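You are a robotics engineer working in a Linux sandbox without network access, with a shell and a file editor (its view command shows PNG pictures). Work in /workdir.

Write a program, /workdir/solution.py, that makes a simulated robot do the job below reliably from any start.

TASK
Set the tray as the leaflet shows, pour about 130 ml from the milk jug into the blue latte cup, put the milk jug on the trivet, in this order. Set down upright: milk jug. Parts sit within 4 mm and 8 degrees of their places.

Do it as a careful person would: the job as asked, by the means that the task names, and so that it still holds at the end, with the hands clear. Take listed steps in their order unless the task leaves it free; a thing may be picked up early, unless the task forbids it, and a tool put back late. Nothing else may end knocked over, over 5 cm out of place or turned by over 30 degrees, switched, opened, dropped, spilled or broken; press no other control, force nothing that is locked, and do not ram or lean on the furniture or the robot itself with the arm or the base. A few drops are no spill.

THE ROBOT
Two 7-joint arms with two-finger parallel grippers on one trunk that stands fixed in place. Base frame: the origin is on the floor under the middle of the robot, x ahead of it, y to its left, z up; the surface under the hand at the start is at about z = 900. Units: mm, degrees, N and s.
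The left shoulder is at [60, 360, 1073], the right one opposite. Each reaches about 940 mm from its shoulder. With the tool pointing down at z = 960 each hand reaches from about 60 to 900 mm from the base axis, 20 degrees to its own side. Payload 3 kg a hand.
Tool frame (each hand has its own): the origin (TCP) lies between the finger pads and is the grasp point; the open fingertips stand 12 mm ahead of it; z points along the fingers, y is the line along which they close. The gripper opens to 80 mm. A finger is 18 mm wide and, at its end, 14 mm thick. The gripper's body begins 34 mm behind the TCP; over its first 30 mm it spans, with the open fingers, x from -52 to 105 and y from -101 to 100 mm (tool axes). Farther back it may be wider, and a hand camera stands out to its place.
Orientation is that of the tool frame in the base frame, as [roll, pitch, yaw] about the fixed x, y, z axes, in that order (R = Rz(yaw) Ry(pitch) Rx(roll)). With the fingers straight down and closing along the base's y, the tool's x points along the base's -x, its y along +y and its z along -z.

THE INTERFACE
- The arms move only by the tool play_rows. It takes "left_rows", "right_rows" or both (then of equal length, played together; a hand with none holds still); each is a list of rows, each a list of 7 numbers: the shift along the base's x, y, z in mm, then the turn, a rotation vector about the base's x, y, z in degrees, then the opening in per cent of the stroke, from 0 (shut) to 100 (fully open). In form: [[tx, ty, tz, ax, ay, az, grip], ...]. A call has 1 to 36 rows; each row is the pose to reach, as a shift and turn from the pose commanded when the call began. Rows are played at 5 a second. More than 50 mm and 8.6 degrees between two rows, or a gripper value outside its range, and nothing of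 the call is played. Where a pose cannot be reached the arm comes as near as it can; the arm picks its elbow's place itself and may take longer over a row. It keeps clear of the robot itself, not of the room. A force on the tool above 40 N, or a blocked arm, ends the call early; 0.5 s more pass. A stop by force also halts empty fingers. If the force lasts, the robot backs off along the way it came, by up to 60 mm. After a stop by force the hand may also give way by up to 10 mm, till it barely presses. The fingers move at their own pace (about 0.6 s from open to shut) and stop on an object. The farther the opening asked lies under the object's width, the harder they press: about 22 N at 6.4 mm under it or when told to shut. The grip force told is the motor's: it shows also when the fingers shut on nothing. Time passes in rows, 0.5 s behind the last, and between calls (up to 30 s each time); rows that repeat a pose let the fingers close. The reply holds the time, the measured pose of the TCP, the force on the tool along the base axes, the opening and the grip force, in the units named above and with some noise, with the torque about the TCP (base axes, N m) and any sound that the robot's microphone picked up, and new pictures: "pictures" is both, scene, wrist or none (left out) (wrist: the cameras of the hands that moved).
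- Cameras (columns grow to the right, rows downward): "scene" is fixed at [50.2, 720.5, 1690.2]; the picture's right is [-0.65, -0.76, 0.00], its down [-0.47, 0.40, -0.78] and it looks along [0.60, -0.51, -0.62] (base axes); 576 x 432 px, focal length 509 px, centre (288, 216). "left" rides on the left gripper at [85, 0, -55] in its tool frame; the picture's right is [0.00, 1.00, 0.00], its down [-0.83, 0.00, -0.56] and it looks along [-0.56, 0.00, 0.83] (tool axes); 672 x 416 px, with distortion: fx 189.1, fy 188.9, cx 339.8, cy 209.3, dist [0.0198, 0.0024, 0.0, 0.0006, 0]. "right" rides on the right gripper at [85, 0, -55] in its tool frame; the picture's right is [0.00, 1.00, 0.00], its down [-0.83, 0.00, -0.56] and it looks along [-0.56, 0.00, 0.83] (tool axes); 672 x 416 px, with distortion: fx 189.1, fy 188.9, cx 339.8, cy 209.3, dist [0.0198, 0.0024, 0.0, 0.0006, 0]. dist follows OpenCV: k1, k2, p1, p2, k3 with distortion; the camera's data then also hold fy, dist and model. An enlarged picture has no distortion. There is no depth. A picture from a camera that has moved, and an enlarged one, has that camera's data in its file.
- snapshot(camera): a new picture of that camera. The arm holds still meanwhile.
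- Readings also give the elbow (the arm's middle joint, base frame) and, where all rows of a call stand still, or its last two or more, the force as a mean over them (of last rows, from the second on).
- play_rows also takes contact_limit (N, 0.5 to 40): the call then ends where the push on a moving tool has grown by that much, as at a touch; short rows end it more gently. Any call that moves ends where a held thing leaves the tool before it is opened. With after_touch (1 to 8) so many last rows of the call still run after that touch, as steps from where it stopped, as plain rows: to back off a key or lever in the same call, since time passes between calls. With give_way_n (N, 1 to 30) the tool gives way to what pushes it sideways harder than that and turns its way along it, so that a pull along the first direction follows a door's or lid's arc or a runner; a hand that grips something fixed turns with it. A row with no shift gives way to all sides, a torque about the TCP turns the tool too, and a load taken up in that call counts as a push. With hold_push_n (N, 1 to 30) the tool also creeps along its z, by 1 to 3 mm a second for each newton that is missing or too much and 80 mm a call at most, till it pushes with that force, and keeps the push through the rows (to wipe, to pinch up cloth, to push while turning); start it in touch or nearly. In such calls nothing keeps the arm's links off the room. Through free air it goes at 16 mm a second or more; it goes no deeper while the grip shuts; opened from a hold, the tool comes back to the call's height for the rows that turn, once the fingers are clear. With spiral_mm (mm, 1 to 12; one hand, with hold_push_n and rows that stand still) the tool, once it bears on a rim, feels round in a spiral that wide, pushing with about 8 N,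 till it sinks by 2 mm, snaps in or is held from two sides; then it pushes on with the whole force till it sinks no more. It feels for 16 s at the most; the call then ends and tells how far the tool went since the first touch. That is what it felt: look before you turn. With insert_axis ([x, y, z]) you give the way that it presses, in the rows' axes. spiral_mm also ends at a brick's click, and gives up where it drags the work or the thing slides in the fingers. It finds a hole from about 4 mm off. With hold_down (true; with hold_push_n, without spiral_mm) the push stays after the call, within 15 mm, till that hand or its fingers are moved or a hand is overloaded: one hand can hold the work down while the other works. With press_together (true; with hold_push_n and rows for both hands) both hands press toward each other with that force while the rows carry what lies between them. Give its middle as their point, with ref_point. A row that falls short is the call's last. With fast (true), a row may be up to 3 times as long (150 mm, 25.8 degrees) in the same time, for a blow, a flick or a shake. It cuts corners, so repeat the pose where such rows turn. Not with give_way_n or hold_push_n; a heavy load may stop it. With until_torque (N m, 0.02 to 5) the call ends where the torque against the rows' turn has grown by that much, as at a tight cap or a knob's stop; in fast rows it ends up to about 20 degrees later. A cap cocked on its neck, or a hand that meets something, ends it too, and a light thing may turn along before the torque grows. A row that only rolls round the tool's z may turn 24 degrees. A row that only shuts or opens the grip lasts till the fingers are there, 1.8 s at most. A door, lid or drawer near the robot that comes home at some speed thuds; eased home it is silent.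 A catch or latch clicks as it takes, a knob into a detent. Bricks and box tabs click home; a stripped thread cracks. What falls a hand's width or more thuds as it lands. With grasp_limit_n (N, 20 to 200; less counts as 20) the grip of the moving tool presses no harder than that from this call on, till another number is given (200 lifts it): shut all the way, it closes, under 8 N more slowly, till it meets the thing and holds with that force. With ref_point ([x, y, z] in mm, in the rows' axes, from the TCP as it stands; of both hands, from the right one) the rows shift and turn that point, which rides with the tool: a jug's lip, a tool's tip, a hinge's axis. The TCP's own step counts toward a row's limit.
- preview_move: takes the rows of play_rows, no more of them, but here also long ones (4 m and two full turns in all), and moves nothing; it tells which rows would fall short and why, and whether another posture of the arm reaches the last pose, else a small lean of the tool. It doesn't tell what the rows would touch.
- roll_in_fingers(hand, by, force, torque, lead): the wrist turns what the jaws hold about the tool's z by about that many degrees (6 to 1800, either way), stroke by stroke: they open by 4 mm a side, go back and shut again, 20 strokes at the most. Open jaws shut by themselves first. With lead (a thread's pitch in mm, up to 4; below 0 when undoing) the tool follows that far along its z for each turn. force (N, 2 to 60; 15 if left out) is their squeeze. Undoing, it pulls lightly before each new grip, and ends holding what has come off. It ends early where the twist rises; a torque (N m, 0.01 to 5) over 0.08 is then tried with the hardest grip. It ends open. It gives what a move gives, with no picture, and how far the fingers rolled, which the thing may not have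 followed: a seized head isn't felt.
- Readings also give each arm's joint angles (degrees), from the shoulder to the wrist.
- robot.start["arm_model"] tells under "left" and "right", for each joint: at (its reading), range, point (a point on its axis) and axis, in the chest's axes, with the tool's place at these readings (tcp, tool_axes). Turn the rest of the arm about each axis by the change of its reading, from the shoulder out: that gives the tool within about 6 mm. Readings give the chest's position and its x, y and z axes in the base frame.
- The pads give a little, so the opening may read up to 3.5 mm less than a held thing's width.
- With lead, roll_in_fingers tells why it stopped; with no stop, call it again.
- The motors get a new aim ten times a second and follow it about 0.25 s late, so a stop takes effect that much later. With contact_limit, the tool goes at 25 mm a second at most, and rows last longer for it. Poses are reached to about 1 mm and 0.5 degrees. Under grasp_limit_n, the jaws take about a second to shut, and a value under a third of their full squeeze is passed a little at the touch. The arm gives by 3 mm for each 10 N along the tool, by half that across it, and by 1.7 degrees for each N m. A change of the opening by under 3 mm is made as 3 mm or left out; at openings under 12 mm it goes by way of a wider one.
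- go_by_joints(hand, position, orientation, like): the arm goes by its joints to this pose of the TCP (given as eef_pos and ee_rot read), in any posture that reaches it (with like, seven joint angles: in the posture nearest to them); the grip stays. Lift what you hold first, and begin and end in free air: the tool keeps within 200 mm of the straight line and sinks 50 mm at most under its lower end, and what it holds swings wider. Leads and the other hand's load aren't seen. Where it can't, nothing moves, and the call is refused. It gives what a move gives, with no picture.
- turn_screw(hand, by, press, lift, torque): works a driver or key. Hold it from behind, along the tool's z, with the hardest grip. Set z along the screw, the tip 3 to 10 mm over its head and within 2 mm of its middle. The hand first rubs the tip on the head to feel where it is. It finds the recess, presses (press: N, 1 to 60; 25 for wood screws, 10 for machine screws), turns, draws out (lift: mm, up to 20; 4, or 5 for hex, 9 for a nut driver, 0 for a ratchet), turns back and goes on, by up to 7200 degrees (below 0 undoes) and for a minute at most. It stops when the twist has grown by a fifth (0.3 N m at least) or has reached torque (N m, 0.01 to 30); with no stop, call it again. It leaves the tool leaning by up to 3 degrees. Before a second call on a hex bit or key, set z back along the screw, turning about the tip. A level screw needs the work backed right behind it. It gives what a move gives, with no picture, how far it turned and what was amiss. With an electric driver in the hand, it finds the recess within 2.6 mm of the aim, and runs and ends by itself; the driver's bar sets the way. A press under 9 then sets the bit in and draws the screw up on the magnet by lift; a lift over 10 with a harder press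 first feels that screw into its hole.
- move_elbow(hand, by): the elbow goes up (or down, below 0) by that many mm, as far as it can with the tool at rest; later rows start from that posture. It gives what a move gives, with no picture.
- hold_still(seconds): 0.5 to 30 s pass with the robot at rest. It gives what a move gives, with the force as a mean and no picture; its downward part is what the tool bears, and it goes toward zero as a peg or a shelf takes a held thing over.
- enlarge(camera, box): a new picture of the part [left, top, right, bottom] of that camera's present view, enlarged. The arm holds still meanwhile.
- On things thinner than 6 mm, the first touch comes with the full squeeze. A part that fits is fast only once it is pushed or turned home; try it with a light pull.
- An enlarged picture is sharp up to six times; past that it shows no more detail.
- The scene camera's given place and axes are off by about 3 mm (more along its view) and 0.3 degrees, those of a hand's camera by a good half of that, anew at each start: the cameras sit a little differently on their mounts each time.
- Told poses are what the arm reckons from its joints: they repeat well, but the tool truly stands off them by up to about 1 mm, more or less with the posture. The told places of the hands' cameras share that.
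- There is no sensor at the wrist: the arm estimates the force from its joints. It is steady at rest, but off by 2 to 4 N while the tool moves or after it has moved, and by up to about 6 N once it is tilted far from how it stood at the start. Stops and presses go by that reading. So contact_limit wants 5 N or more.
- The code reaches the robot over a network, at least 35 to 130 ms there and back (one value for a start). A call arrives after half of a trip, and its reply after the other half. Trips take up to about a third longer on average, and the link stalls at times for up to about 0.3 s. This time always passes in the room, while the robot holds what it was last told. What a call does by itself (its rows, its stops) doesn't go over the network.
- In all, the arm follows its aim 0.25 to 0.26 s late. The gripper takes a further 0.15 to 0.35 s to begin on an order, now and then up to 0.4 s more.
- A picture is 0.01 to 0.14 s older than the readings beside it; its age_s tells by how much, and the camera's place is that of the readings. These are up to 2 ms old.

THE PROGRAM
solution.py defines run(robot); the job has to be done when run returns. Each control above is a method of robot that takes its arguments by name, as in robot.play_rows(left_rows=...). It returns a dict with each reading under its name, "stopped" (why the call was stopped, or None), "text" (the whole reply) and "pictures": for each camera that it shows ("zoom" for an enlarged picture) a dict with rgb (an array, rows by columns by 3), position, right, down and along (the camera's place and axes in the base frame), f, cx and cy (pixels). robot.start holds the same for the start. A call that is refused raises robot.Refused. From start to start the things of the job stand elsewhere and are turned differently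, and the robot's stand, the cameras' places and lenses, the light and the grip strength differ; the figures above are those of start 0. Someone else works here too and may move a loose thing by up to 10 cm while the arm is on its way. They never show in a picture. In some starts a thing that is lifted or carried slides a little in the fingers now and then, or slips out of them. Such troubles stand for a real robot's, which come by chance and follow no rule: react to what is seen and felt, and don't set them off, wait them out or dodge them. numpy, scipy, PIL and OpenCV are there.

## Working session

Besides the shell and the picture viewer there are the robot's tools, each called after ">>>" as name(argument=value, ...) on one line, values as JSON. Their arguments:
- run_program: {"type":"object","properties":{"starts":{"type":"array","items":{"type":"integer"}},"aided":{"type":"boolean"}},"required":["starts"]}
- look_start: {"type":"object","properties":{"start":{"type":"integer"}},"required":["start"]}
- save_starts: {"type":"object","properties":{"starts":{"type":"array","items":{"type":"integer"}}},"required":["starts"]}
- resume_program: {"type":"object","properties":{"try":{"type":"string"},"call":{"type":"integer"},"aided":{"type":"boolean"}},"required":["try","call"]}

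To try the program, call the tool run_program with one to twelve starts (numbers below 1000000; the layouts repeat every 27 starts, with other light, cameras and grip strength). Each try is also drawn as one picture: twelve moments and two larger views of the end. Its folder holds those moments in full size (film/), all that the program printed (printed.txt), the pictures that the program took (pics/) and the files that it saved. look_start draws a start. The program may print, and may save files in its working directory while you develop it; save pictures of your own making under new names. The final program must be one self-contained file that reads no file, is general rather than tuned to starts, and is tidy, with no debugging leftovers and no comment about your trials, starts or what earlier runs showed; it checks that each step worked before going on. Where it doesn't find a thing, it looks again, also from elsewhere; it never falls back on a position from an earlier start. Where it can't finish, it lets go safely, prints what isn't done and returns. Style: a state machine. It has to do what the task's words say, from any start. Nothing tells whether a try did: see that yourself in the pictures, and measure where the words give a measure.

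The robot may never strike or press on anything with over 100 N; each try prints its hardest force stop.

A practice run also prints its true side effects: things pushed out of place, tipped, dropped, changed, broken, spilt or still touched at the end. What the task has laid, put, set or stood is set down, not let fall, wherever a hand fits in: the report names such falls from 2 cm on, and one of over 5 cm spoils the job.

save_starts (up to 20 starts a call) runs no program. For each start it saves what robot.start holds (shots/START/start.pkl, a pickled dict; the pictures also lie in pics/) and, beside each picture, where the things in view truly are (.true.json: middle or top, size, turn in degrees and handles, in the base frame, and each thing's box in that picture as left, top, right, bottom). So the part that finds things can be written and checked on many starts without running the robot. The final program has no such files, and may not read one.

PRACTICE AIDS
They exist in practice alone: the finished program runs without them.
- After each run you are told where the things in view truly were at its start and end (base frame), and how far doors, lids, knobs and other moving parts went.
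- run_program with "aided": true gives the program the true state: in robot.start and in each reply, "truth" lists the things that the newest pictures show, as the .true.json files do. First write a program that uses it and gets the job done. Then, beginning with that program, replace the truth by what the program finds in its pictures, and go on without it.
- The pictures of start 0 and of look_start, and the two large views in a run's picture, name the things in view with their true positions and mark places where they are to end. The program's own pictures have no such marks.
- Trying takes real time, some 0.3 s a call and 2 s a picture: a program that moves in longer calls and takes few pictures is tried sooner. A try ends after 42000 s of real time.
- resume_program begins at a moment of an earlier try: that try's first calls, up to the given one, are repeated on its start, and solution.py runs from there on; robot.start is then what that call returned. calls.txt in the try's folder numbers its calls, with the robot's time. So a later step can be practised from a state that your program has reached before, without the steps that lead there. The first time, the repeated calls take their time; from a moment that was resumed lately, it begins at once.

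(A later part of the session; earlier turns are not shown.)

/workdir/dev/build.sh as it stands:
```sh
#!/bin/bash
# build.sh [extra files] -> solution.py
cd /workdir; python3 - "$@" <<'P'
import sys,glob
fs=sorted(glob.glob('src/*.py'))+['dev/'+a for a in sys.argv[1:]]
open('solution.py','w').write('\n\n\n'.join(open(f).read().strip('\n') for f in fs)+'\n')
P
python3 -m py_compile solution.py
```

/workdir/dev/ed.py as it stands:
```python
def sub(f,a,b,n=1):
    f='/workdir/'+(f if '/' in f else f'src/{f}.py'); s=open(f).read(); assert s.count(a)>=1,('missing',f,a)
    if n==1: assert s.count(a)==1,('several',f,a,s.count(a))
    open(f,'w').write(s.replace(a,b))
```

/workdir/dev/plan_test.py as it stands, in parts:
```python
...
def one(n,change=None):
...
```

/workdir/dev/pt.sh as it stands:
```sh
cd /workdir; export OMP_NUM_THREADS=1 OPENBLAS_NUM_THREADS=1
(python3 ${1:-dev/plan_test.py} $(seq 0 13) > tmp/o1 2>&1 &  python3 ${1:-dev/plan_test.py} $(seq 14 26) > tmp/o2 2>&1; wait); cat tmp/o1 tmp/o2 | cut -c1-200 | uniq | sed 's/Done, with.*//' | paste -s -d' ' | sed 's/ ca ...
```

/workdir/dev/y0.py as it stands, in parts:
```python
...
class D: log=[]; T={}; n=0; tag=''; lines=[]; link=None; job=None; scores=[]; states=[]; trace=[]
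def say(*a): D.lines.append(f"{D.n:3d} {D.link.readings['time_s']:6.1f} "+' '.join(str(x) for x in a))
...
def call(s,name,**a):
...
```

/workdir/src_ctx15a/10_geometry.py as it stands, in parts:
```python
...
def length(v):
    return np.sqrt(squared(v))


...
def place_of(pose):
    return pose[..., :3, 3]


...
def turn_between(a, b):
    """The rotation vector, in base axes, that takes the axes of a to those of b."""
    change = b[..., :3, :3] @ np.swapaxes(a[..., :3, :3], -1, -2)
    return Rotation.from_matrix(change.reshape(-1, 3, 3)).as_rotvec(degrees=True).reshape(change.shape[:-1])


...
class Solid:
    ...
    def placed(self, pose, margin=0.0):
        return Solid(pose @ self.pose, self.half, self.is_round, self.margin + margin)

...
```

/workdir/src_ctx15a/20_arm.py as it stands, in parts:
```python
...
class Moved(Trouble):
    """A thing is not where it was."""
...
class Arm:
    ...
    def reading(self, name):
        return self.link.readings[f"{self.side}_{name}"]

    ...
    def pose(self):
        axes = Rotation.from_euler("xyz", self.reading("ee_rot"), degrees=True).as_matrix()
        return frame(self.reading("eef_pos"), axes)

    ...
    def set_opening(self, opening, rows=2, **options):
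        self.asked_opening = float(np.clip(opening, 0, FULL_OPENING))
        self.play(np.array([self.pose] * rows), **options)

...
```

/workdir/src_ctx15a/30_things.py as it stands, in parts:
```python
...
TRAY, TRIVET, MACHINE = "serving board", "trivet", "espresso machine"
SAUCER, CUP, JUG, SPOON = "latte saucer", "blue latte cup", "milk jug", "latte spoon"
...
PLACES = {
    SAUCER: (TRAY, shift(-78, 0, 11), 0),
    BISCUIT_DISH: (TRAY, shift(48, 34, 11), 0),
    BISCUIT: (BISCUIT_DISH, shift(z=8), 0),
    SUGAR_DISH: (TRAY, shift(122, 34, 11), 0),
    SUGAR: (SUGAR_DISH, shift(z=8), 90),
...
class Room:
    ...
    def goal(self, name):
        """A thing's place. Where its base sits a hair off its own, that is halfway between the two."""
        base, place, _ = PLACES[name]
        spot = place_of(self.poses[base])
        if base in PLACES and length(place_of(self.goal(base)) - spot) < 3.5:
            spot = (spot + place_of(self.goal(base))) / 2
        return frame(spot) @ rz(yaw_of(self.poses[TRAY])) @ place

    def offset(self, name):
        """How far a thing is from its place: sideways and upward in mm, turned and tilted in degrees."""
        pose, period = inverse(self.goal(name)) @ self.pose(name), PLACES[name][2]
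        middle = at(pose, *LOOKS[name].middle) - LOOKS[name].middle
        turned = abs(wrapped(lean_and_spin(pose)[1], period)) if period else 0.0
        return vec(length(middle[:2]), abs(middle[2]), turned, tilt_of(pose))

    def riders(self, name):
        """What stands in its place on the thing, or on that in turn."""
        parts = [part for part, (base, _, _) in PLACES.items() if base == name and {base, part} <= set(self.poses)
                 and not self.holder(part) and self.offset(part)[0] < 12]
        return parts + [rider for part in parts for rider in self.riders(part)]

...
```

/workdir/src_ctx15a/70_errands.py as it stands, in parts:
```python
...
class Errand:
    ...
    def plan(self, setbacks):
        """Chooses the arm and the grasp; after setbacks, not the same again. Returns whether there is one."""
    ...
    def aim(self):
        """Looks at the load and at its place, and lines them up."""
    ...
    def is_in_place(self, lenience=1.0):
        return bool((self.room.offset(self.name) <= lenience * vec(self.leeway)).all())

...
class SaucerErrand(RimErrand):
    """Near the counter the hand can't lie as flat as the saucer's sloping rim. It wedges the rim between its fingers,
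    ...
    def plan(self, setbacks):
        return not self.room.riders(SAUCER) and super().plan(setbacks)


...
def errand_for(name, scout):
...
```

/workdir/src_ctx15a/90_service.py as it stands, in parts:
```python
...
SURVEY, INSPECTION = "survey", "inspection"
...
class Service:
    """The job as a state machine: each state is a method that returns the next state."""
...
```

```bash
cd /workdir && cat > tmp/ed1.py <<'E'
import sys; sys.path.insert(0,'dev')
from ed import sub
sub('20_arm','''    """Grows as a way passes a solid closer than its ends do, and is infinite if it runs into one."""''','''    """Grows as a way passes a solid closer than its ends do, and is infinite if it runs or ends well inside one."""''')
sub('20_arm','max(gaps[-1], -solid.margin)','max(gaps[-1], -15)')
sub('90_service','''    def choose_step(self):
        """The first step that is neither done nor given up. The tray is inspected before the pour and at the end."""
        self.errand = None
        steps = [SURVEY, *[name for name in PLACES if name != JUG], TRIVET, JUG]
        steps.insert(len(steps) - (JUG not in self.done), INSPECTION)
        self.step = next((step for step in steps if step not in self.done | self.given_up), None)
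        if self.step is None or SURVEY in self.given_up:
            return self.finish
        if self.step not in PLACES:
            return {SURVEY: self.survey, TRIVET: self.look_for_crumbs, INSPECTION: self.inspect}[self.step]
        needed = CUP if self.step == JUG else PLACES[self.step][0]
        if needed in PLACES and self.room.offset(needed)[0] > 12:
            self.given_up.add(self.step)
            return self.choose_step
''','''    def next_step(self):
        """The first step that is neither done nor given up. The tray is inspected before the pour and at the end."""
        steps = [SURVEY, *[name for name in PLACES if name != JUG], TRIVET, JUG]
        steps.insert(len(steps) - (JUG not in self.done), INSPECTION)
        return next((step for step in steps if step not in self.done | self.given_up), None)

    def revoke(self, names):
        """What has left its place is to be done again."""
        self.done -= {name for name in names if not errand_for(name, self.scout).is_in_place(1.5)}

    def choose_step(self):
        self.step, self.errand = self.next_step(), None
        if self.step is None or SURVEY in self.given_up:
            return self.finish
        needed = CUP if self.step in (TRIVET, JUG) else PLACES.get(self.step, (None,))[0]
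        if needed in PLACES and self.room.offset(needed)[0] > 12:
            self.given_up.add(self.step)
            return self.choose_step
        if self.step not in PLACES:
            return {SURVEY: self.survey, TRIVET: self.look_for_crumbs, INSPECTION: self.inspect}[self.step]
''')
sub('90_service','''        """Looks over what has been placed; what has since left its place is to be done again."""
''','''        """Looks over what has been placed."""
''')
sub('90_service','''        self.done -= {name for name in placed if not errand_for(name, self.scout).is_in_place(1.5)}
        self.done.add(INSPECTION)''','''        self.revoke(placed)
        self.done.add(INSPECTION)''')
sub('90_service','''            self.done.discard(TRIVET)
''','''            self.done.discard(TRIVET)
        if isinstance(trouble, Moved) and trouble.name == SAUCER:
            self.revoke([SAUCER])
''')
sub('90_service','''        needs_hand = self.step == JUG and TRIVET not in self.done | self.given_up
''','''        needs_hand = self.next_step() != self.step
''')
sub('70_errands','''    def open_fingers(self):
        self.arm.set_opening(self.opening, 3)
''','''    def aim(self):
        """A cup that has slipped may have knocked the saucer out of its recess."""
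        for _ in range(2):
            super().aim()
            if SaucerErrand(self.scout).is_in_place(1.5):
                return
        raise Moved(SAUCER)

    def open_fingers(self):
        self.arm.set_opening(self.opening, 3)
''')
sub('70_errands','''        return not self.room.riders(SAUCER) and super().plan(setbacks)
''','''        is_bare = length(place_of(self.room.pose(CUP) - self.room.pose(SAUCER))) > 60
        return is_bare and super().plan(setbacks)
''')
E
python3 tmp/ed1.py; cat tmp/k6.py; ls runs 2>/dev/null | tail -5; ls
```

```text
import sys; sys.path.insert(0,'/workdir/tmp')
from k1 import *
import plan_test as pt, logs, re
pt.V=2
def at_call(run,call,L=None):
    n=int(run.split('start')[1]); L=L or logs.load(run); e=[x for x in L if x['call']<=call][-1]
    r,job,room=setup(n%27); st=pickle.load(open(f'/workdir/runs/{run}/start.pkl','rb'))
    m=re.search(r'machine True \[(.*?)\]',open(f'/workdir/runs/{run}/dev.txt').read()); room.machine=S.frame([float(x) for x in m[1].split()])
    room.arms[0].link.readings.update(e['state']); r.r.update(e['state']); room.poses=dict(e['beliefs'])
    for a,h in zip(room.arms,e['held']):
        a.kinematics=r.K[a.side]=S.Kinematics(st,a.side)
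        if h: a.held=h; a.in_hand=S.inverse(a.pose)@e['beliefs'][h]
    return r,job,room
if __name__=='__main__':
    L=logs.load(sys.argv[1])
    for c in sys.argv[2:]:
        r,job,room=at_call(sys.argv[1],int(c),L); arm=room.holder(S.CUP); e=job.errand=S.errand_for(S.CUP,job.scout); e.arm=arm; g=e.grasp=e.grip(); pm=S.at(g,z=4)
        print(c,arm.side,arm.joints,'z %.0f spin %.0f tilt %.0f'%(pm[2],S.bearing(pm),S.tilt_of(g@S.EMPTY)),room.offset(S.CUP),'saucer',room.offset(S.SAUCER))
        goal=e.hover(e.targets(0.),g); H,st=arm.stance.along(S.glide(arm.pose,goal,10)); print('  end',H[-1],st)
        pt.WHY.clear(); w=arm.stance.skim(goal,room.obstacles(arm)[1:],room.things([S.CUP,S.JUG]),5); print('  ',w is not None,pt.WHY[:2])
048_start4
049_start10
049_start11
049_start26
049_start4
__pycache__
dev
pics
runs
shots
solution.py
src
src_ctx10a
src_ctx11a
src_ctx11b
src_ctx12a
src_ctx13a
src_ctx14a
src_ctx14b
src_ctx15a
src_ctx3
src_ctx6
src_ctx8a
src_ctx9a
start0
tmp
```

```bash
cd /workdir && export OMP_NUM_THREADS=1 OPENBLAS_NUM_THREADS=1 && bash dev/build.sh && grep -n "no way" runs/049_start26/dev.txt | cut -c1-120 | head; cat dev/mc.py | head -60
```

```text
216:326  537.7 SETBACK there is no way to the place of the blue latte cup 
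221:328  540.0 SETBACK there is no way to the place of the blue latte cup 
272:418  741.7 SETBACK there is no way to the place of the blue latte cup 
277:420  745.0 SETBACK there is no way to the place of the blue latte cup 
282:422  747.3 SETBACK there is no way to the place of the blue latte cup 
287:424  749.6 SETBACK there is no way to the place of the blue latte cup 
293:441  800.8 SETBACK there is no way to take the blue latte cup 
# Monte Carlo of the planner on the kinematic fake: moved things, noise, redos
import sys,io,contextlib; sys.path.insert(0,'/workdir/dev')
import plan_test as pt
from plan_test import *
RAD={S.TRIVET:56,S.SAUCER:70,S.BISCUIT_DISH:29,S.SUGAR_DISH:24,S.BISCUIT:17,S.SUGAR:11,S.SPOON:11,S.CUP:50,S.JUG:46}
def trial(n,seed):
    rng=np.random.default_rng(seed*100+n); note=[]
    T=Fake(S,n).T; P0,M=truth(T)
    B=true_pose(T[BOARD]) if BOARD in T else true_pose(T[S.SPOON])@S.shift(41,82,0)
    def change(P):
        for k in P:
            P[k]=S.shift(*rng.normal(0,0.7,2))@P[k]@S.rz(rng.uniform(0,360) if k in(S.SAUCER,S.BISCUIT_DISH,S.SUGAR_DISH,S.BISCUIT,S.TRIVET,) else rng.normal(0,1))
        k=list(RAD)[rng.integers(len(RAD))]
        for _ in range(60):
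            a=rng.uniform(0,2*np.pi); d=rng.uniform(40,100); Q=S.shift(d*np.cos(a),d*np.sin(a))@S.upright(P[k])
            l=S.apply(S.inverse(B),S.place_of(Q)[None])[0]; Q[2,3]=S.BOARD_TOP if abs(l[0])<155 and abs(l[1])<120 else 900
            sol=[s.placed(P[o]) for o in P if o!=k for s in S.SHAPES[o]]+[s.placed(M) for s in S.FURNITURE]
            skin=S.apply(Q,np.concatenate([s.skin(12) for s in S.SHAPES[k]]))
            if S.clearance(sol,skin)>3:
                P[k]=Q; note.append(f'{k} moved {d*np.cos(a):.0f},{d*np.sin(a):.0f} to {S.place_of(Q).round()}'); break
    redo=list(S.PLACES)[rng.integers(8)]; left=[int(rng.random()<0.5)]
    chk=S.Errand.check
    def check(s):
        if s.name==redo and left[0]:
            left[0]-=1; note.append('redo '+redo); s.room.poses[redo]=S.shift(*rng.normal(0,2,2))@s.room.poses[redo]; chk(s); return False
        return chk(s)
    S.Errand.check=check
    buf=io.StringIO()
    try:
        with contextlib.redirect_stdout(buf): job=one(n,change)
    finally: S.Errand.check=chk
    lines=buf.getvalue().strip().split('\n'); u=[]
    for l in lines:
        l=l.strip()
        if l not in u: u.append(l)
    ok='Not done' not in buf.getvalue()
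    print('OK ' if ok else 'BAD',n,seed,note,'|',len(lines),' / '.join(u[:-1])[:400],flush=True)
if __name__=='__main__':
    for seed in range(int(sys.argv[1]),int(sys.argv[2])):
        for n in (map(int,sys.argv[3:]) if sys.argv[3:] else range(27)): trial(n,seed)
```

```bash
cd /workdir && export OMP_NUM_THREADS=1 OPENBLAS_NUM_THREADS=1 && timeout 300 python3 tmp/k6.py 049_start26 326 418 2>&1 | cut -c1-250
```

```text
326 left [ -7.7  -7.9   9.3 142.   37.3  40.7  65.6] z 58 spin 96 tilt 25 [14.8 12.6  0.   0.4] saucer [10.1  6.   0.   9.9]
  end [ -8.  -10.9   8.8 144.4  37.5  41.3  64.8] 0.00024788075569659777
   True []
418 left [ -0.1   8.6  11.5 121.5 -11.9  56.1  41. ] z 44 spin -175 tilt 10 [ 1.2  4.1 17.9  0.1] saucer [10.3  6.1  0.  10.1]
  end [ -0.4   4.2  12.7 125.6 -12.9  53.9  24.7] 0.0
   True []
```

```bash
cd /workdir && timeout 575 bash dev/pt.sh
```

```text
0 r26 r0 r2 r0 r0 r0 r26 r0 r88 hd -20.0 strain 0.3
1 l26 [r post True 230] r0 r0 l0 l0 l0 l26 l0 r88 hd -10.0 strain 0.3
2 biscuit dish: the left arm has no way out r26 r0 r0 r1 r0 l0 r0 r37 r0 r88 hd 0.0 strain 0.2
3 r26 r27 r3 r30 l0 l0 r26 r0 r0 r88 hd -5.0 strain 0.2
4 r26 r0 r0 r0 l0 l0 r37 r15 r0 r88 hd -10.0 strain 0.7
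5 milk jug: the left arm has no way out l26 [r post True 230] r12 r12 r31 l0 l0 l26 l0 r88 hd -15.0 strain 0.4
6 r26 l0 r0 r28 r0 r0 r37 r0 r88 hd -15.0 strain 0.2
7 r26 r0 r6 r0 r0 r0 r26 r0 r0 r88 hd -20.0 strain 0.3
8 r26 r0 r0 r0 r15 r0 l26 l0 r88 hd -15.0 strain 0.5
9 r26 r0 r0 r0 r0 r0 r26 r15 r0 r88 hd -15.0 strain 0.2
10 r26 r4 r0 r36 r0 l0 l26 r30 l0 r88 hd -15.0 strain 0.6
11 r26 r0 r1 r9 r0 l0 r26 r0 r0 r88 hd -10.0 strain 0.2
12 r26 r0 r0 r0 l0 l0 l16 r30 l0 r88 hd -15.0 strain 0.3
13 r17 r25 r0 r0 r0 l0 l26 l42 r0 r88 hd -10.0 strain 0.6
14 milk jug: the left arm has no way out l26 [r post True 251] r12 r12 r5 l0 l0 l26 l42 l0 r88 hd -10.0 strain 0.6
15 r26 r22 r12 r0 r0 r0 r26 r0 r88 hd -15.0 strain 0.2
16 l26 [r post True 255] r8 l12 l0 l12 r0 l26 r42 l0 r88 hd -15.0 strain 1.0
17 l26 r0 l6 r0 r0 l0 l26 l0 r88 hd -15.0 strain 0.5
18 l26 r0 r0 l0 r0 l0 l26 r30 r0 r88 hd -10.0 strain 0.7
19 r26 r0 r0 l0 r16 l0 r26 r0 r0 r88 hd -10.0 strain 0.2
20 r26 r0 r5 r0 r0 l0 l26 r30 l0 r88 hd -15.0 strain 0.6
21 l26 r0 r2 r44 r0 r0 l26 r15 r0 r88 hd -10.0 strain 0.4
22 r26 l0 r0 r0 l0 l0 r26 r0 r0 r88 hd -10.0 strain 0.3
23 r26 r0 r0 r0 r0 l0 l26 r42 l0 r88 hd -15.0 strain 0.8
24 r26 r0 r0 r0 l0 l0 r26 r0 r88 hd -10.0 strain 0.6
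25 r26 r19 r0 r0 r0 l0 l26 r30 r0 r88 hd -10.0 strain 0.6
26 r26 r0 r0 l40 l0 l0 l26 r42 l0 r88 hd -15.0 strain 1.0
```

```bash
cd /workdir && cat dev/y0.py | head -70
```

```text
# dev overlay: logs pictures, truth and errors to files; the logic stays unaided
import pickle,time,traceback
np.set_printoptions(precision=1,suppress=True,linewidth=200)
SIZE_Z={TRAY:16,TRIVET:8,SAUCER:21,BISCUIT_DISH:22,SUGAR_DISH:19,BISCUIT:19,SUGAR:16,SPOON:8,CUP:65,JUG:110}
OFFX={CUP:17.5,JUG:11.3}
SHORT={TRAY:'tray',TRIVET:'trivet',SAUCER:'saucer',BISCUIT_DISH:'green',SUGAR_DISH:'blue',BISCUIT:'biscuit',SUGAR:'lump',SPOON:'spoon',CUP:'cup',JUG:'jug',MACHINE:'machine'}
class D: log=[]; T={}; n=0; tag=''; lines=[]; link=None; job=None; scores=[]; states=[]; trace=[]
def say(*a): D.lines.append(f"{D.n:3d} {D.link.readings['time_s']:6.1f} "+' '.join(str(x) for x in a))
_call=Link.call
def _note(r):
    tr=r.get('truth')
    for t in (tr['things'] if isinstance(tr,dict) else tr or []):
        old=D.T.get(t['name']); D.T[t['name']]=t
        if old and t['name'] in SHORT and D.job and not D.job.room.holder(t['name']) and not (D.job.errand and D.job.errand.name==t['name'] and D.job.errand.lifted is not None) and length(vec(old['centre'])-t['centre'])>2.5: say('  TRUTH MOVED',SHORT[t['name']],old['centre'],t['centre'],'yaw',old['yaw'],t['yaw'],'tilt',t['tilt'])
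def call(s,name,**a):
    D.link=s; r=_call(s,name,**a); D.n+=1; _note(r)
    D.trace.append(dict(n=D.n,name=name,args={k:(v[-1],len(v)) if k.endswith('_rows') else v for k,v in a.items()},state={k:v for k,v in s.readings.items() if k not in('pictures','truth','text','arm_model')},T={k:(t['centre'],t['yaw'],t['tilt']) for k,t in D.T.items() if k in SHORT},text=r.get('text','')[-300:] if r.get('stopped') or name=='move_elbow' else ''))
    if r.get('stopped'): say('  stopped:',r['stopped'])
    if name=='enlarge':
        p=r['pictures']['zoom']; arm=[x for x in D.job.room.arms if x.side==a['camera']][0]
        D.log.append(dict(pic={**p,'rgb':None,'png':cv2.imencode('.png',p['rgb'])[1]},hand=a['camera'],tag=D.tag,truth=r.get('truth'),call=D.n,offset=arm.camera.offset,white=arm.camera.white,
            beliefs={n:D.job.room.pose(n) for n in D.job.room.poses},held=[x.held for x in D.job.room.arms],state={k:v for k,v in s.readings.items() if k not in('pictures','truth','text','arm_model')}))
    return r
Link.call=call
def err(name,P):
    t=D.T.get(name)
    if not t: return f'at {place_of(P)} tilt {tilt_of(P):.0f}'
    tt=t['tilt'] if name!=SUGAR else abs(wrapped(t['tilt'],90))
    return f"err {at(P,OFFX.get(name,0),0,SIZE_Z[name]/2)-vec(t['centre'])} tilt {tilt_of(P):.1f}/{tt:.0f}"+(f" yaw {wrapped(yaw_of(P)-t['yaw'],90 if name==SUGAR else 360):.1f}" if len(LOOKS[name].spins)>1 else '')
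_bf=best_fit
def best_fit(*a,**k):
    r=_bf(*a,**k); D.scores+=[r[1],r[2]]; return r
_track=Scout.track
def track(s,name,arms,views=None):
    D.tag='track '+SHORT[name]; D.scores=[]; b=s.room.pose(name); r=_track(s,name,arms,views); P=s.room.pose(name); h=s.room.holder(name)
    say(f'  #{len(D.log)-1} track',SHORT[name],''.join(a.side[0] for a in arms),r,'/'.join('%.2f'%x for x in D.scores),'moved %.1f'%length(place_of(P)-place_of(b)),err(name,P),f'held o={h.opening}' if h else ''); return r
Scout.track=track
_spot=Scout.spot; _cu=Scout.close_ups; _credit=Scout.credit; _search=search; _identify=identify
def spot(s,name,views,middle,half):
    global search,identify
    D.tag='spot '+SHORT[name]; t0=time.process_time(); txt=[]
    def good(P): t=D.T.get(name); return '' if not t else '*' if length(at(P,OFFX.get(name,0),0,SIZE_Z[name]/2)-vec(t['centre']))<6 else '!'
    def search(*a):
        global identify
        F=_search(*a); txt.extend('%.2f%s'%(m*s.credit(name,p),good(p)) for p,m in sorted(F,key=lambda f:-f[1]*s.credit(name,f[0]))[:4]); txt.append('|')
        def identify(*a): p,m=_identify(*a); txt.append('%.2f%s'%(m,good(p))); return p,m
        return F
    try: r=_spot(s,name,views,middle,half)
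    finally: search,identify=_search,_identify
    say(f'  #{len(D.log)-1} spot',SHORT[name],r,*txt,err(name,s.room.poses[name]) if r else '','cpu %.1f'%(time.process_time()-t0)); D.tag='tile'; return r
Scout.spot=spot
_sm=Scout.spot_machine
def sm(s,g):
    r=_sm(s,g); t=D.T.get('power button'); say('  machine',r,place_of(s.room.machine) if r else '',t and t['centre']); return r
Scout.spot_machine=sm
_cr=Scout.crumbs
def cr(s):
    r=_cr(s); say('  crumbs',r); return r
Scout.crumbs=cr
_dl=drink_level
def drink_level(*a):
    r=_dl(*a); p=D.job.pourer; say(f'  #{len(D.log)-1} level %.2f clear %.3f milk %.1f tilt %.1f'%(*r,cup_volume(r[0])-cup_volume(p.espresso or r[0]),tilt_of(D.job.room.pose(JUG))),'true tilt',D.T.get(JUG,{}).get('tilt'),'o',p.arm.opening); return r
_ip=Errand.is_in_place
def ip(s,l=1.0):
    r=_ip(s,l); txt=''
    if D.T:
        def tp(n): t=D.T[n]; return frame(t['centre'])@rz(t['yaw'])@shift(-OFFX.get(n,0),0,-SIZE_Z[n]/2)
        b,pl,per=PLACES[s.name]; G=frame(place_of(tp(b)))@rz(D.T[TRAY]['yaw'])@pl; E=inverse(G)@tp(s.name)
        txt=f"TRUE {place_of(E)} yaw {wrapped(yaw_of(E),per) if per else 0:.1f} tilt {D.T[s.name]['tilt']}"
    say('  placed',SHORT[s.name],r,s.room.offset(s.name),txt); return r
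```

```bash
cd /workdir && cat > dev/y7.py <<'E'
# whole tray, no pour; the fingers are loosened once on purpose while the cup is carried
_init=Service.__init__
def init(s,robot):
    _init(s,robot); s.given_up={TRIVET,JUG}
    D.marks=[[70,82,94,106][int(abs(robot.start['left_eef_pos'][0])*10)%4]]
Service.__init__=init
Service.finish=lambda s: None
_play=Arm.play
def play(s,poses,**o):
    if s.held==CUP and D.marks and D.tag!='take':
        d=length((place_of(poses@s.in_hand)-place_of(D.job.room.goal(CUP)))[:,:2]); k=np.flatnonzero(d<D.marks[0]+8)
        if len(k):
            k=k[0]; m=D.marks.pop(0); poses=np.concatenate([poses,[poses[-1]]*max(k+7-len(poses),1)]); now=s.pose
            grip=np.zeros((len(poses),1)); grip[k:k+3]=15.5
            rows=np.concatenate([place_of(poses)-place_of(now),turn_between(now,poses),grip],1)
            r=s.link.call('play_rows',**{f'{s.side}_rows':rows.round(3).tolist()},**o)
            say('  LOOSENED at',m,'rows',d.round(),'k',k,'z %.0f'%(place_of(poses[k]@s.in_hand)[2]-900),'o',s.opening,'F',s.reading('contact_force')); return r['stopped']
    return _play(s,poses,**o)
Arm.play=play
_ts=Service.take_setback
def ts(s,t):
    r=_ts(s,t); return None if D.T[CUP]['tilt']>35 else r
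Service.take_setback=ts
E
bash dev/build.sh y0.py y7.py; df -h /workdir | tail -1
```

```text
/dev/vda        252G   12G   70G  14% /
```

>>> run_program(starts=[26,10,4,9,11,12], aided=true)

```text
start 26: the program ran to its end; ended at 468 s after 306 calls; force stops 0; side effects: none; picture: runs/050_start26/film.png
truly, at the start (base frame, mm): serving board middle [591.0, 231.0, 908.0], turned -91.0 degrees; latte saucer middle [675.0, -81.0, 920.0], turned -90.0 degrees; blue latte cup middle [776.0, 284.0, 932.0], turned 110.0 degrees; biscuit dish middle [618.0, -284.0, 921.0], turned 96.0 degrees; sugar dish middle [510.0, -265.0, 916.0], turned 73.0 degrees; almond biscuit middle [712.0, -305.0, 920.0], turned 101.0 degrees; sugar lump middle [496.0, -62.0, 908.0], turned 64.0 degrees; latte spoon middle [555.0, -112.0, 923.0], turned -90.0 degrees; milk jug middle [768.0, 128.0, 955.0], turned -114.0 degrees; trivet middle [881.0, -46.0, 904.0], turned 42.0 degrees; crockery board middle [637.0, -153.0, 909.0], turned -90.0 degrees; dose dial middle [893.0, 281.0, 1176.0], turned to 60.0 degrees (shut 0.0, open 60.0); power button middle [902.0, 324.0, 1192.0], slid to -0.0 (shut 0.0, open 2.0); grind button middle [896.0, 324.0, 1168.0], slid to -0.0 (shut 0.0, open 2.0); program button middle [899.0, 236.0, 1180.0], slid to -0.0 (shut 0.0, open 2.0); one-cup button middle [899.0, 205.0, 1180.0], slid to -0.0 (shut 0.0, open 2.0)
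truly, at the end (base frame, mm): serving board middle [591.0, 231.0, 908.0], turned -91.0 degrees; latte saucer middle [592.0, 310.0, 921.0], turned -108.0 degrees; blue latte cup middle [593.0, 328.0, 951.0], turned 92.0 degrees; biscuit dish middle [625.0, 183.0, 922.0], turned 104.0 degrees; sugar dish middle [624.0, 109.0, 920.0], turned 106.0 degrees; almond biscuit middle [627.0, 183.0, 929.0], turned 134.0 degrees; sugar lump middle [624.0, 110.0, 927.0], turned 89.0 degrees; latte spoon middle [538.0, 152.0, 915.0], turned -91.0 degrees; milk jug middle [768.0, 128.0, 955.0], turned -114.0 degrees; trivet middle [881.0, -46.0, 904.0], turned 42.0 degrees; grind button middle [896.0, 324.0, 1168.0], slid to -0.0 (shut 0.0, open 2.0); power button middle [902.0, 324.0, 1192.0], slid to -0.0 (shut 0.0, open 2.0); dose dial middle [893.0, 281.0, 1176.0], turned to 60.0 degrees (shut 0.0, open 60.0); service leaflet middle [667.0, 646.0, 1033.0], turned -85.0 degrees; program button middle [899.0, 236.0, 1180.0], slid to -0.0 (shut 0.0, open 2.0); one-cup button middle [899.0, 205.0, 1180.0], slid to -0.0 (shut 0.0, open 2.0)
truly, parts that move: dose dial turns from 0 (shut) to 60 (open) degrees: 60 at the start, 60 to 60 on the way, 60 at the end; power button slides from 0 (shut) to 2 (open) mm: -0 at the start, -0 to -0 on the way, -0 at the end; grind button slides from 0 (shut) to 2 (open) mm: -0 at the start, -0 to -0 on the way, -0 at the end; program button slides from 0 (shut) to 2 (open) mm: -0 at the start, -0 to -0 on the way, -0 at the end; one-cup button slides from 0 (shut) to 2 (open) mm: -0 at the start, -0 to -0 on the way, -0 at the end; two-cup button slides from 0 (shut) to 2 (open) mm: -0 at the start, -0 to -0 on the way, -0 at the end; steam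 wand turns from 0 (shut) to 45 (open) degrees: -0 at the start, -0 to -0 on the way, -0 at the end; steam dial turns from 0 (shut) to 60 (open) degrees: 0 at the start, 0 to 0 on the way, 0 at the end
latte saucer: the right arm was stopped: stopped in row 5 (right hand): the held thing left the tool; the commanded pose is now the measured one
blue latte cup: the blue latte cup has shifted in the fingers
Not done: the milk jug is not in its place; the milk is not poured

start 10: the program ran to its end; ended at 422 s after 288 calls; force stops 0; side effects: none; picture: runs/050_start10/film.png
truly, at the start (base frame, mm): serving board middle [594.0, 177.0, 908.0], turned -89.0 degrees; latte saucer middle [649.0, -128.0, 920.0], turned -91.0 degrees; blue latte cup middle [776.0, 234.0, 932.0], turned 110.0 degrees; biscuit dish middle [738.0, -270.0, 918.0], turned -131.0 degrees; sugar dish middle [537.0, -361.0, 916.0], turned 170.0 degrees; almond biscuit middle [639.0, -251.0, 920.0], turned 165.0 degrees; sugar lump middle [545.0, -249.0, 918.0], turned 81.0 degrees; latte spoon middle [528.0, -158.0, 923.0], turned -91.0 degrees; milk jug middle [765.0, 86.0, 955.0], turned -118.0 degrees; trivet middle [855.0, -115.0, 904.0], turned 169.0 degrees; crockery board middle [610.0, -199.0, 909.0], turned -91.0 degrees; dose dial middle [893.0, 231.0, 1176.0], turned to 60.0 degrees (shut 0.0, open 60.0); grind button middle [896.0, 274.0, 1168.0], slid to -0.0 (shut 0.0, open 2.0); power button middle [902.0, 274.0, 1192.0], slid to -0.0 (shut 0.0, open 2.0); program button middle [899.0, 186.0, 1180.0], slid to -0.0 (shut 0.0, open 2.0); one-cup button middle [899.0, 155.0, 1180.0], slid to -0.0 (shut 0.0, open 2.0)
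truly, at the end (base frame, mm): serving board middle [594.0, 177.0, 908.0], turned -89.0 degrees; latte saucer middle [592.0, 255.0, 921.0], turned -44.0 degrees; blue latte cup middle [591.0, 271.0, 951.0], turned 97.0 degrees; biscuit dish middle [629.0, 129.0, 922.0], turned -96.0 degrees; sugar dish middle [631.0, 55.0, 920.0], turned -143.0 degrees; almond biscuit middle [627.0, 130.0, 929.0], turned 178.0 degrees; sugar lump middle [629.0, 56.0, 927.0], turned -179.0 degrees; latte spoon middle [543.0, 96.0, 915.0], turned -87.0 degrees; milk jug middle [765.0, 86.0, 955.0], turned -118.0 degrees; trivet middle [855.0, -115.0, 904.0], turned 169.0 degrees; grind button middle [896.0, 274.0, 1168.0], slid to -0.0 (shut 0.0, open 2.0); power button middle [902.0, 274.0, 1192.0], slid to -0.0 (shut 0.0, open 2.0); dose dial middle [893.0, 231.0, 1176.0], turned to 60.0 degrees (shut 0.0, open 60.0); service leaflet middle [672.0, 586.0, 1033.0], turned -91.0 degrees; program button middle [899.0, 186.0, 1180.0], slid to -0.0 (shut 0.0, open 2.0); one-cup button middle [899.0, 155.0, 1180.0], slid to -0.0 (shut 0.0, open 2.0)
truly, parts that move: dose dial turns from 0 (shut) to 60 (open) degrees: 60 at the start, 60 to 60 on the way, 60 at the end; grind button slides from 0 (shut) to 2 (open) mm: -0 at the start, -0 to -0 on the way, -0 at the end; power button slides from 0 (shut) to 2 (open) mm: -0 at the start, -0 to -0 on the way, -0 at the end; program button slides from 0 (shut) to 2 (open) mm: -0 at the start, -0 to -0 on the way, -0 at the end; one-cup button slides from 0 (shut) to 2 (open) mm: -0 at the start, -0 to -0 on the way, -0 at the end; two-cup button slides from 0 (shut) to 2 (open) mm: -0 at the start, -0 to -0 on the way, -0 at the end; steam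 wand turns from 0 (shut) to 45 (open) degrees: -0 at the start, -0 to -0 on the way, -0 at the end; steam dial turns from 0 (shut) to 60 (open) degrees: 0 at the start, 0 to 0 on the way, 0 at the end
blue latte cup: the blue latte cup has shifted in the fingers
blue latte cup: the blue latte cup has shifted in the fingers
Not done: the milk jug is not in its place; the milk is not poured

start 4: the program ran to its end; ended at 390 s after 282 calls; force stops 0; side effects: none; picture: runs/050_start4/film.png
truly, at the start (base frame, mm): serving board middle [545.0, 176.0, 908.0], turned -89.0 degrees; latte saucer middle [648.0, -140.0, 920.0], turned -159.0 degrees; blue latte cup middle [725.0, 233.0, 932.0], turned 106.0 degrees; biscuit dish middle [656.0, -269.0, 921.0], turned -85.0 degrees; sugar dish middle [569.0, -327.0, 919.0], turned 155.0 degrees; almond biscuit middle [680.0, -346.0, 920.0], turned -93.0 degrees; sugar lump middle [514.0, -99.0, 918.0], turned 118.0 degrees; latte spoon middle [493.0, -185.0, 923.0], turned -85.0 degrees; milk jug middle [715.0, 86.0, 955.0], turned -118.0 degrees; trivet middle [856.0, -96.0, 904.0], turned 101.0 degrees; dose dial middle [843.0, 231.0, 1176.0], turned to 60.0 degrees (shut 0.0, open 60.0); power button middle [852.0, 274.0, 1192.0], slid to -0.0 (shut 0.0, open 2.0); grind button middle [846.0, 274.0, 1168.0], slid to -0.0 (shut 0.0, open 2.0); program button middle [849.0, 186.0, 1180.0], slid to -0.0 (shut 0.0, open 2.0); one-cup button middle [849.0, 155.0, 1180.0], slid to -0.0 (shut 0.0, open 2.0); two-cup button middle [849.0, 124.0, 1180.0], slid to -0.0 (shut 0.0, open 2.0)
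truly, at the end (base frame, mm): serving board middle [546.0, 176.0, 908.0], turned -90.0 degrees; latte saucer middle [544.0, 255.0, 921.0], turned -104.0 degrees; blue latte cup middle [545.0, 271.0, 951.0], turned 91.0 degrees; biscuit dish middle [581.0, 129.0, 922.0], turned -62.0 degrees; sugar dish middle [581.0, 54.0, 920.0], turned -152.0 degrees; almond biscuit middle [581.0, 130.0, 929.0], turned -25.0 degrees; sugar lump middle [580.0, 54.0, 927.0], turned 91.0 degrees; latte spoon middle [496.0, 97.0, 915.0], turned -91.0 degrees; milk jug middle [715.0, 86.0, 955.0], turned -118.0 degrees; trivet middle [856.0, -96.0, 904.0], turned 101.0 degrees; grind button middle [846.0, 274.0, 1168.0], slid to -0.0 (shut 0.0, open 2.0); power button middle [852.0, 274.0, 1192.0], slid to -0.0 (shut 0.0, open 2.0); dose dial middle [843.0, 231.0, 1176.0], turned to 60.0 degrees (shut 0.0, open 60.0); service leaflet middle [633.0, 577.0, 1033.0], turned -91.0 degrees; program button middle [849.0, 186.0, 1180.0], slid to -0.0 (shut 0.0, open 2.0); one-cup button middle [849.0, 155.0, 1180.0], slid to -0.0 (shut 0.0, open 2.0)
truly, parts that move: dose dial turns from 0 (shut) to 60 (open) degrees: 60 at the start, 60 to 60 on the way, 60 at the end; power button slides from 0 (shut) to 2 (open) mm: -0 at the start, -0 to -0 on the way, -0 at the end; grind button slides from 0 (shut) to 2 (open) mm: -0 at the start, -0 to -0 on the way, -0 at the end; program button slides from 0 (shut) to 2 (open) mm: -0 at the start, -0 to -0 on the way, -0 at the end; one-cup button slides from 0 (shut) to 2 (open) mm: -0 at the start, -0 to -0 on the way, -0 at the end; two-cup button slides from 0 (shut) to 2 (open) mm: -0 at the start, -0 to -0 on the way, -0 at the end; steam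 dial turns from 0 (shut) to 60 (open) degrees: 0 at the start, 0 to 0 on the way, 0 at the end; steam wand turns from 0 (shut) to 45 (open) degrees: -0 at the start, -0 to -0 on the way, -0 at the end
blue latte cup: the blue latte cup has shifted in the fingers
Not done: the milk jug is not in its place; the milk is not poured

start 9: the program ran to its end; ended at 441 s after 299 calls; force stops 0; side effects: none; picture: runs/050_start9/film.png
truly, at the start (base frame, mm): serving board middle [539.0, 60.0, 908.0], turned -87.0 degrees; latte saucer middle [630.0, -227.0, 920.0], turned -94.0 degrees; blue latte cup middle [726.0, 134.0, 932.0], turned 110.0 degrees; biscuit dish middle [685.0, -439.0, 921.0], turned 29.0 degrees; sugar dish middle [588.0, -343.0, 919.0], turned 166.0 degrees; almond biscuit middle [594.0, -421.0, 920.0], turned -40.0 degrees; sugar lump middle [673.0, -367.0, 918.0], turned -110.0 degrees; latte spoon middle [508.0, -250.0, 923.0], turned -94.0 degrees; milk jug middle [715.0, -14.0, 955.0], turned -118.0 degrees; trivet middle [836.0, -227.0, 904.0], turned -105.0 degrees; dose dial middle [843.0, 131.0, 1176.0], turned to 60.0 degrees (shut 0.0, open 60.0); power button middle [852.0, 174.0, 1192.0], slid to -0.0 (shut 0.0, open 2.0); grind button middle [846.0, 174.0, 1168.0], slid to -0.0 (shut 0.0, open 2.0); program button middle [849.0, 86.0, 1180.0], slid to -0.0 (shut 0.0, open 2.0); one-cup button middle [849.0, 55.0, 1180.0], slid to -0.0 (shut 0.0, open 2.0); two-cup button middle [849.0, 24.0, 1180.0], slid to -0.0 (shut 0.0, open 2.0)
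truly, at the end (base frame, mm): serving board middle [539.0, 60.0, 908.0], turned -87.0 degrees; latte saucer middle [535.0, 139.0, 921.0], turned -127.0 degrees; blue latte cup middle [534.0, 156.0, 951.0], turned 93.0 degrees; biscuit dish middle [574.0, 14.0, 922.0], turned 95.0 degrees; sugar dish middle [578.0, -60.0, 920.0], turned -162.0 degrees; almond biscuit middle [574.0, 13.0, 929.0], turned 7.0 degrees; sugar lump middle [576.0, -60.0, 927.0], turned -87.0 degrees; latte spoon middle [490.0, -24.0, 915.0], turned -87.0 degrees; milk jug middle [715.0, -14.0, 955.0], turned -118.0 degrees; trivet middle [836.0, -227.0, 904.0], turned -105.0 degrees; crockery board middle [586.0, -296.0, 909.0], turned -94.0 degrees; two-cup button middle [849.0, 24.0, 1180.0], slid to -0.0 (shut 0.0, open 2.0); one-cup button middle [849.0, 55.0, 1180.0], slid to -0.0 (shut 0.0, open 2.0); steam wand middle [857.0, 3.0, 1097.0], turned to -0.0 degrees (shut 0.0, open 45.0)
truly, parts that move: dose dial turns from 0 (shut) to 60 (open) degrees: 60 at the start, 60 to 60 on the way, 60 at the end; power button slides from 0 (shut) to 2 (open) mm: -0 at the start, -0 to -0 on the way, -0 at the end; grind button slides from 0 (shut) to 2 (open) mm: -0 at the start, -0 to -0 on the way, -0 at the end; program button slides from 0 (shut) to 2 (open) mm: -0 at the start, -0 to -0 on the way, -0 at the end; one-cup button slides from 0 (shut) to 2 (open) mm: -0 at the start, -0 to -0 on the way, -0 at the end; two-cup button slides from 0 (shut) to 2 (open) mm: -0 at the start, -0 to -0 on the way, -0 at the end; steam wand turns from 0 (shut) to 45 (open) degrees: -0 at the start, -0 to -0 on the way, -0 at the end; top coffee cabinet drawer slides from 0 (shut) to 475 (open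) mm: 0 at the start, 0 to 0 on the way, 0 at the end
latte saucer: the latte saucer is not in the fingers
blue latte cup: the blue latte cup has shifted in the fingers
Not done: the milk jug is not in its place; the milk is not poured

start 11: the program ran to its end; ended at 412 s after 283 calls; force stops 0; side effects: none; picture: runs/050_start11/film.png
truly, at the start (base frame, mm): serving board middle [505.0, 110.0, 908.0], turned -90.0 degrees; latte saucer middle [593.0, -165.0, 920.0], turned -89.0 degrees; blue latte cup middle [676.0, 184.0, 932.0], turned 110.0 degrees; biscuit dish middle [646.0, -293.0, 921.0], turned -113.0 degrees; sugar dish middle [427.0, -400.0, 915.0], turned -40.0 degrees; almond biscuit middle [589.0, -406.0, 915.0], turned 78.0 degrees; sugar lump middle [514.0, -269.0, 918.0], turned 162.0 degrees; latte spoon middle [473.0, -198.0, 923.0], turned -89.0 degrees; milk jug middle [665.0, 36.0, 955.0], turned -118.0 degrees; trivet middle [794.0, -143.0, 904.0], turned 27.0 degrees; dose dial middle [793.0, 181.0, 1176.0], turned to 60.0 degrees (shut 0.0, open 60.0); program button middle [799.0, 136.0, 1180.0], slid to -0.0 (shut 0.0, open 2.0); grind button middle [796.0, 224.0, 1168.0], slid to -0.0 (shut 0.0, open 2.0); power button middle [802.0, 224.0, 1192.0], slid to -0.0 (shut 0.0, open 2.0); one-cup button middle [799.0, 105.0, 1180.0], slid to -0.0 (shut 0.0, open 2.0); two-cup button middle [799.0, 74.0, 1180.0], slid to -0.0 (shut 0.0, open 2.0)
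truly, at the end (base frame, mm): serving board middle [505.0, 110.0, 908.0], turned -90.0 degrees; latte saucer middle [506.0, 188.0, 921.0], turned -44.0 degrees; blue latte cup middle [506.0, 205.0, 951.0], turned 90.0 degrees; biscuit dish middle [540.0, 62.0, 922.0], turned -67.0 degrees; sugar dish middle [538.0, -12.0, 920.0], turned 84.0 degrees; almond biscuit middle [541.0, 62.0, 929.0], turned 135.0 degrees; sugar lump middle [537.0, -11.0, 927.0], turned 178.0 degrees; latte spoon middle [454.0, 31.0, 915.0], turned -90.0 degrees; milk jug middle [665.0, 36.0, 955.0], turned -118.0 degrees; trivet middle [794.0, -143.0, 904.0], turned 27.0 degrees; grind button middle [796.0, 224.0, 1168.0], slid to -0.0 (shut 0.0, open 2.0); power button middle [802.0, 224.0, 1192.0], slid to -0.0 (shut 0.0, open 2.0); dose dial middle [793.0, 181.0, 1176.0], turned to 60.0 degrees (shut 0.0, open 60.0); program button middle [799.0, 136.0, 1180.0], slid to -0.0 (shut 0.0, open 2.0); crockery board middle [555.0, -238.0, 909.0], turned -89.0 degrees; one-cup button middle [799.0, 105.0, 1180.0], slid to -0.0 (shut 0.0, open 2.0)
truly, parts that move: dose dial turns from 0 (shut) to 60 (open) degrees: 60 at the start, 60 to 60 on the way, 60 at the end; program button slides from 0 (shut) to 2 (open) mm: -0 at the start, -0 to -0 on the way, -0 at the end; grind button slides from 0 (shut) to 2 (open) mm: -0 at the start, -0 to -0 on the way, -0 at the end; power button slides from 0 (shut) to 2 (open) mm: -0 at the start, -0 to -0 on the way, -0 at the end; one-cup button slides from 0 (shut) to 2 (open) mm: -0 at the start, -0 to -0 on the way, -0 at the end; two-cup button slides from 0 (shut) to 2 (open) mm: -0 at the start, -0 to -0 on the way, -0 at the end; steam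 wand turns from 0 (shut) to 45 (open) degrees: -0 at the start, -0 to -0 on the way, -0 at the end; steam dial turns from 0 (shut) to 60 (open) degrees: 0 at the start, 0 to 0 on the way, 0 at the end
blue latte cup: the blue latte cup has shifted in the fingers
Not done: the milk jug is not in its place; the milk is not poured

start 12: the program ran to its end; ended at 497 s after 321 calls; force stops 0; side effects: none; picture: runs/050_start12/film.png
truly, at the start (base frame, mm): serving board middle [588.0, 218.0, 908.0], turned -92.0 degrees; latte saucer middle [668.0, -73.0, 920.0], turned -90.0 degrees; blue latte cup middle [776.0, 312.0, 932.0], turned 108.0 degrees; biscuit dish middle [722.0, -225.0, 921.0], turned 103.0 degrees; sugar dish middle [546.0, -231.0, 919.0], turned 12.0 degrees; almond biscuit middle [727.0, -296.0, 920.0], turned 114.0 degrees; sugar lump middle [511.0, -9.0, 918.0], turned 28.0 degrees; latte spoon middle [548.0, -105.0, 923.0], turned -90.0 degrees; milk jug middle [765.0, 136.0, 955.0], turned -118.0 degrees; trivet middle [846.0, -63.0, 904.0], turned -64.0 degrees; crockery board middle [630.0, -145.0, 909.0], turned -90.0 degrees; dose dial middle [893.0, 281.0, 1176.0], turned to 60.0 degrees (shut 0.0, open 60.0)
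truly, at the end (base frame, mm): serving board middle [588.0, 218.0, 908.0], turned -92.0 degrees; latte saucer middle [589.0, 297.0, 921.0], turned -22.0 degrees; blue latte cup middle [591.0, 314.0, 951.0], turned 88.0 degrees; biscuit dish middle [621.0, 170.0, 922.0], turned 157.0 degrees; sugar dish middle [619.0, 95.0, 920.0], turned 64.0 degrees; almond biscuit middle [620.0, 171.0, 929.0], turned 175.0 degrees; sugar lump middle [620.0, 95.0, 927.0], turned 88.0 degrees; latte spoon middle [533.0, 139.0, 915.0], turned -89.0 degrees; milk jug middle [765.0, 136.0, 955.0], turned -118.0 degrees; trivet middle [846.0, -63.0, 904.0], turned -64.0 degrees; grind button middle [896.0, 324.0, 1168.0], slid to -0.0 (shut 0.0, open 2.0); power button middle [902.0, 324.0, 1192.0], slid to -0.0 (shut 0.0, open 2.0); dose dial middle [893.0, 281.0, 1176.0], turned to 60.0 degrees (shut 0.0, open 60.0); service leaflet middle [690.0, 636.0, 1033.0], turned -96.0 degrees; program button middle [899.0, 236.0, 1180.0], slid to -0.0 (shut 0.0, open 2.0)
truly, parts that move: dose dial turns from 0 (shut) to 60 (open) degrees: 60 at the start, 60 to 60 on the way, 60 at the end; power button slides from 0 (shut) to 2 (open) mm: -0 at the start, -0 to -0 on the way, -0 at the end; grind button slides from 0 (shut) to 2 (open) mm: -0 at the start, -0 to -0 on the way, -0 at the end; program button slides from 0 (shut) to 2 (open) mm: -0 at the start, -0 to -0 on the way, -0 at the end; one-cup button slides from 0 (shut) to 2 (open) mm: -0 at the start, -0 to -0 on the way, -0 at the end; two-cup button slides from 0 (shut) to 2 (open) mm: -0 at the start, -0 to -0 on the way, -0 at the end; steam wand turns from 0 (shut) to 45 (open) degrees: -0 at the start, -0 to -0 on the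 way, -0 at the end; top coffee cabinet drawer slides from 0 (shut) to 475 (open) mm: 0 at the start, 0 to 0 on the way, 0 at the end
blue latte cup: the blue latte cup has shifted in the fingers
blue latte cup: the blue latte cup has shifted in the fingers
blue latte cup: the blue latte cup has shifted in the fingers
blue latte cup: the blue latte cup has shifted in the fingers
Not done: the milk jug is not in its place; the milk is not poured
```

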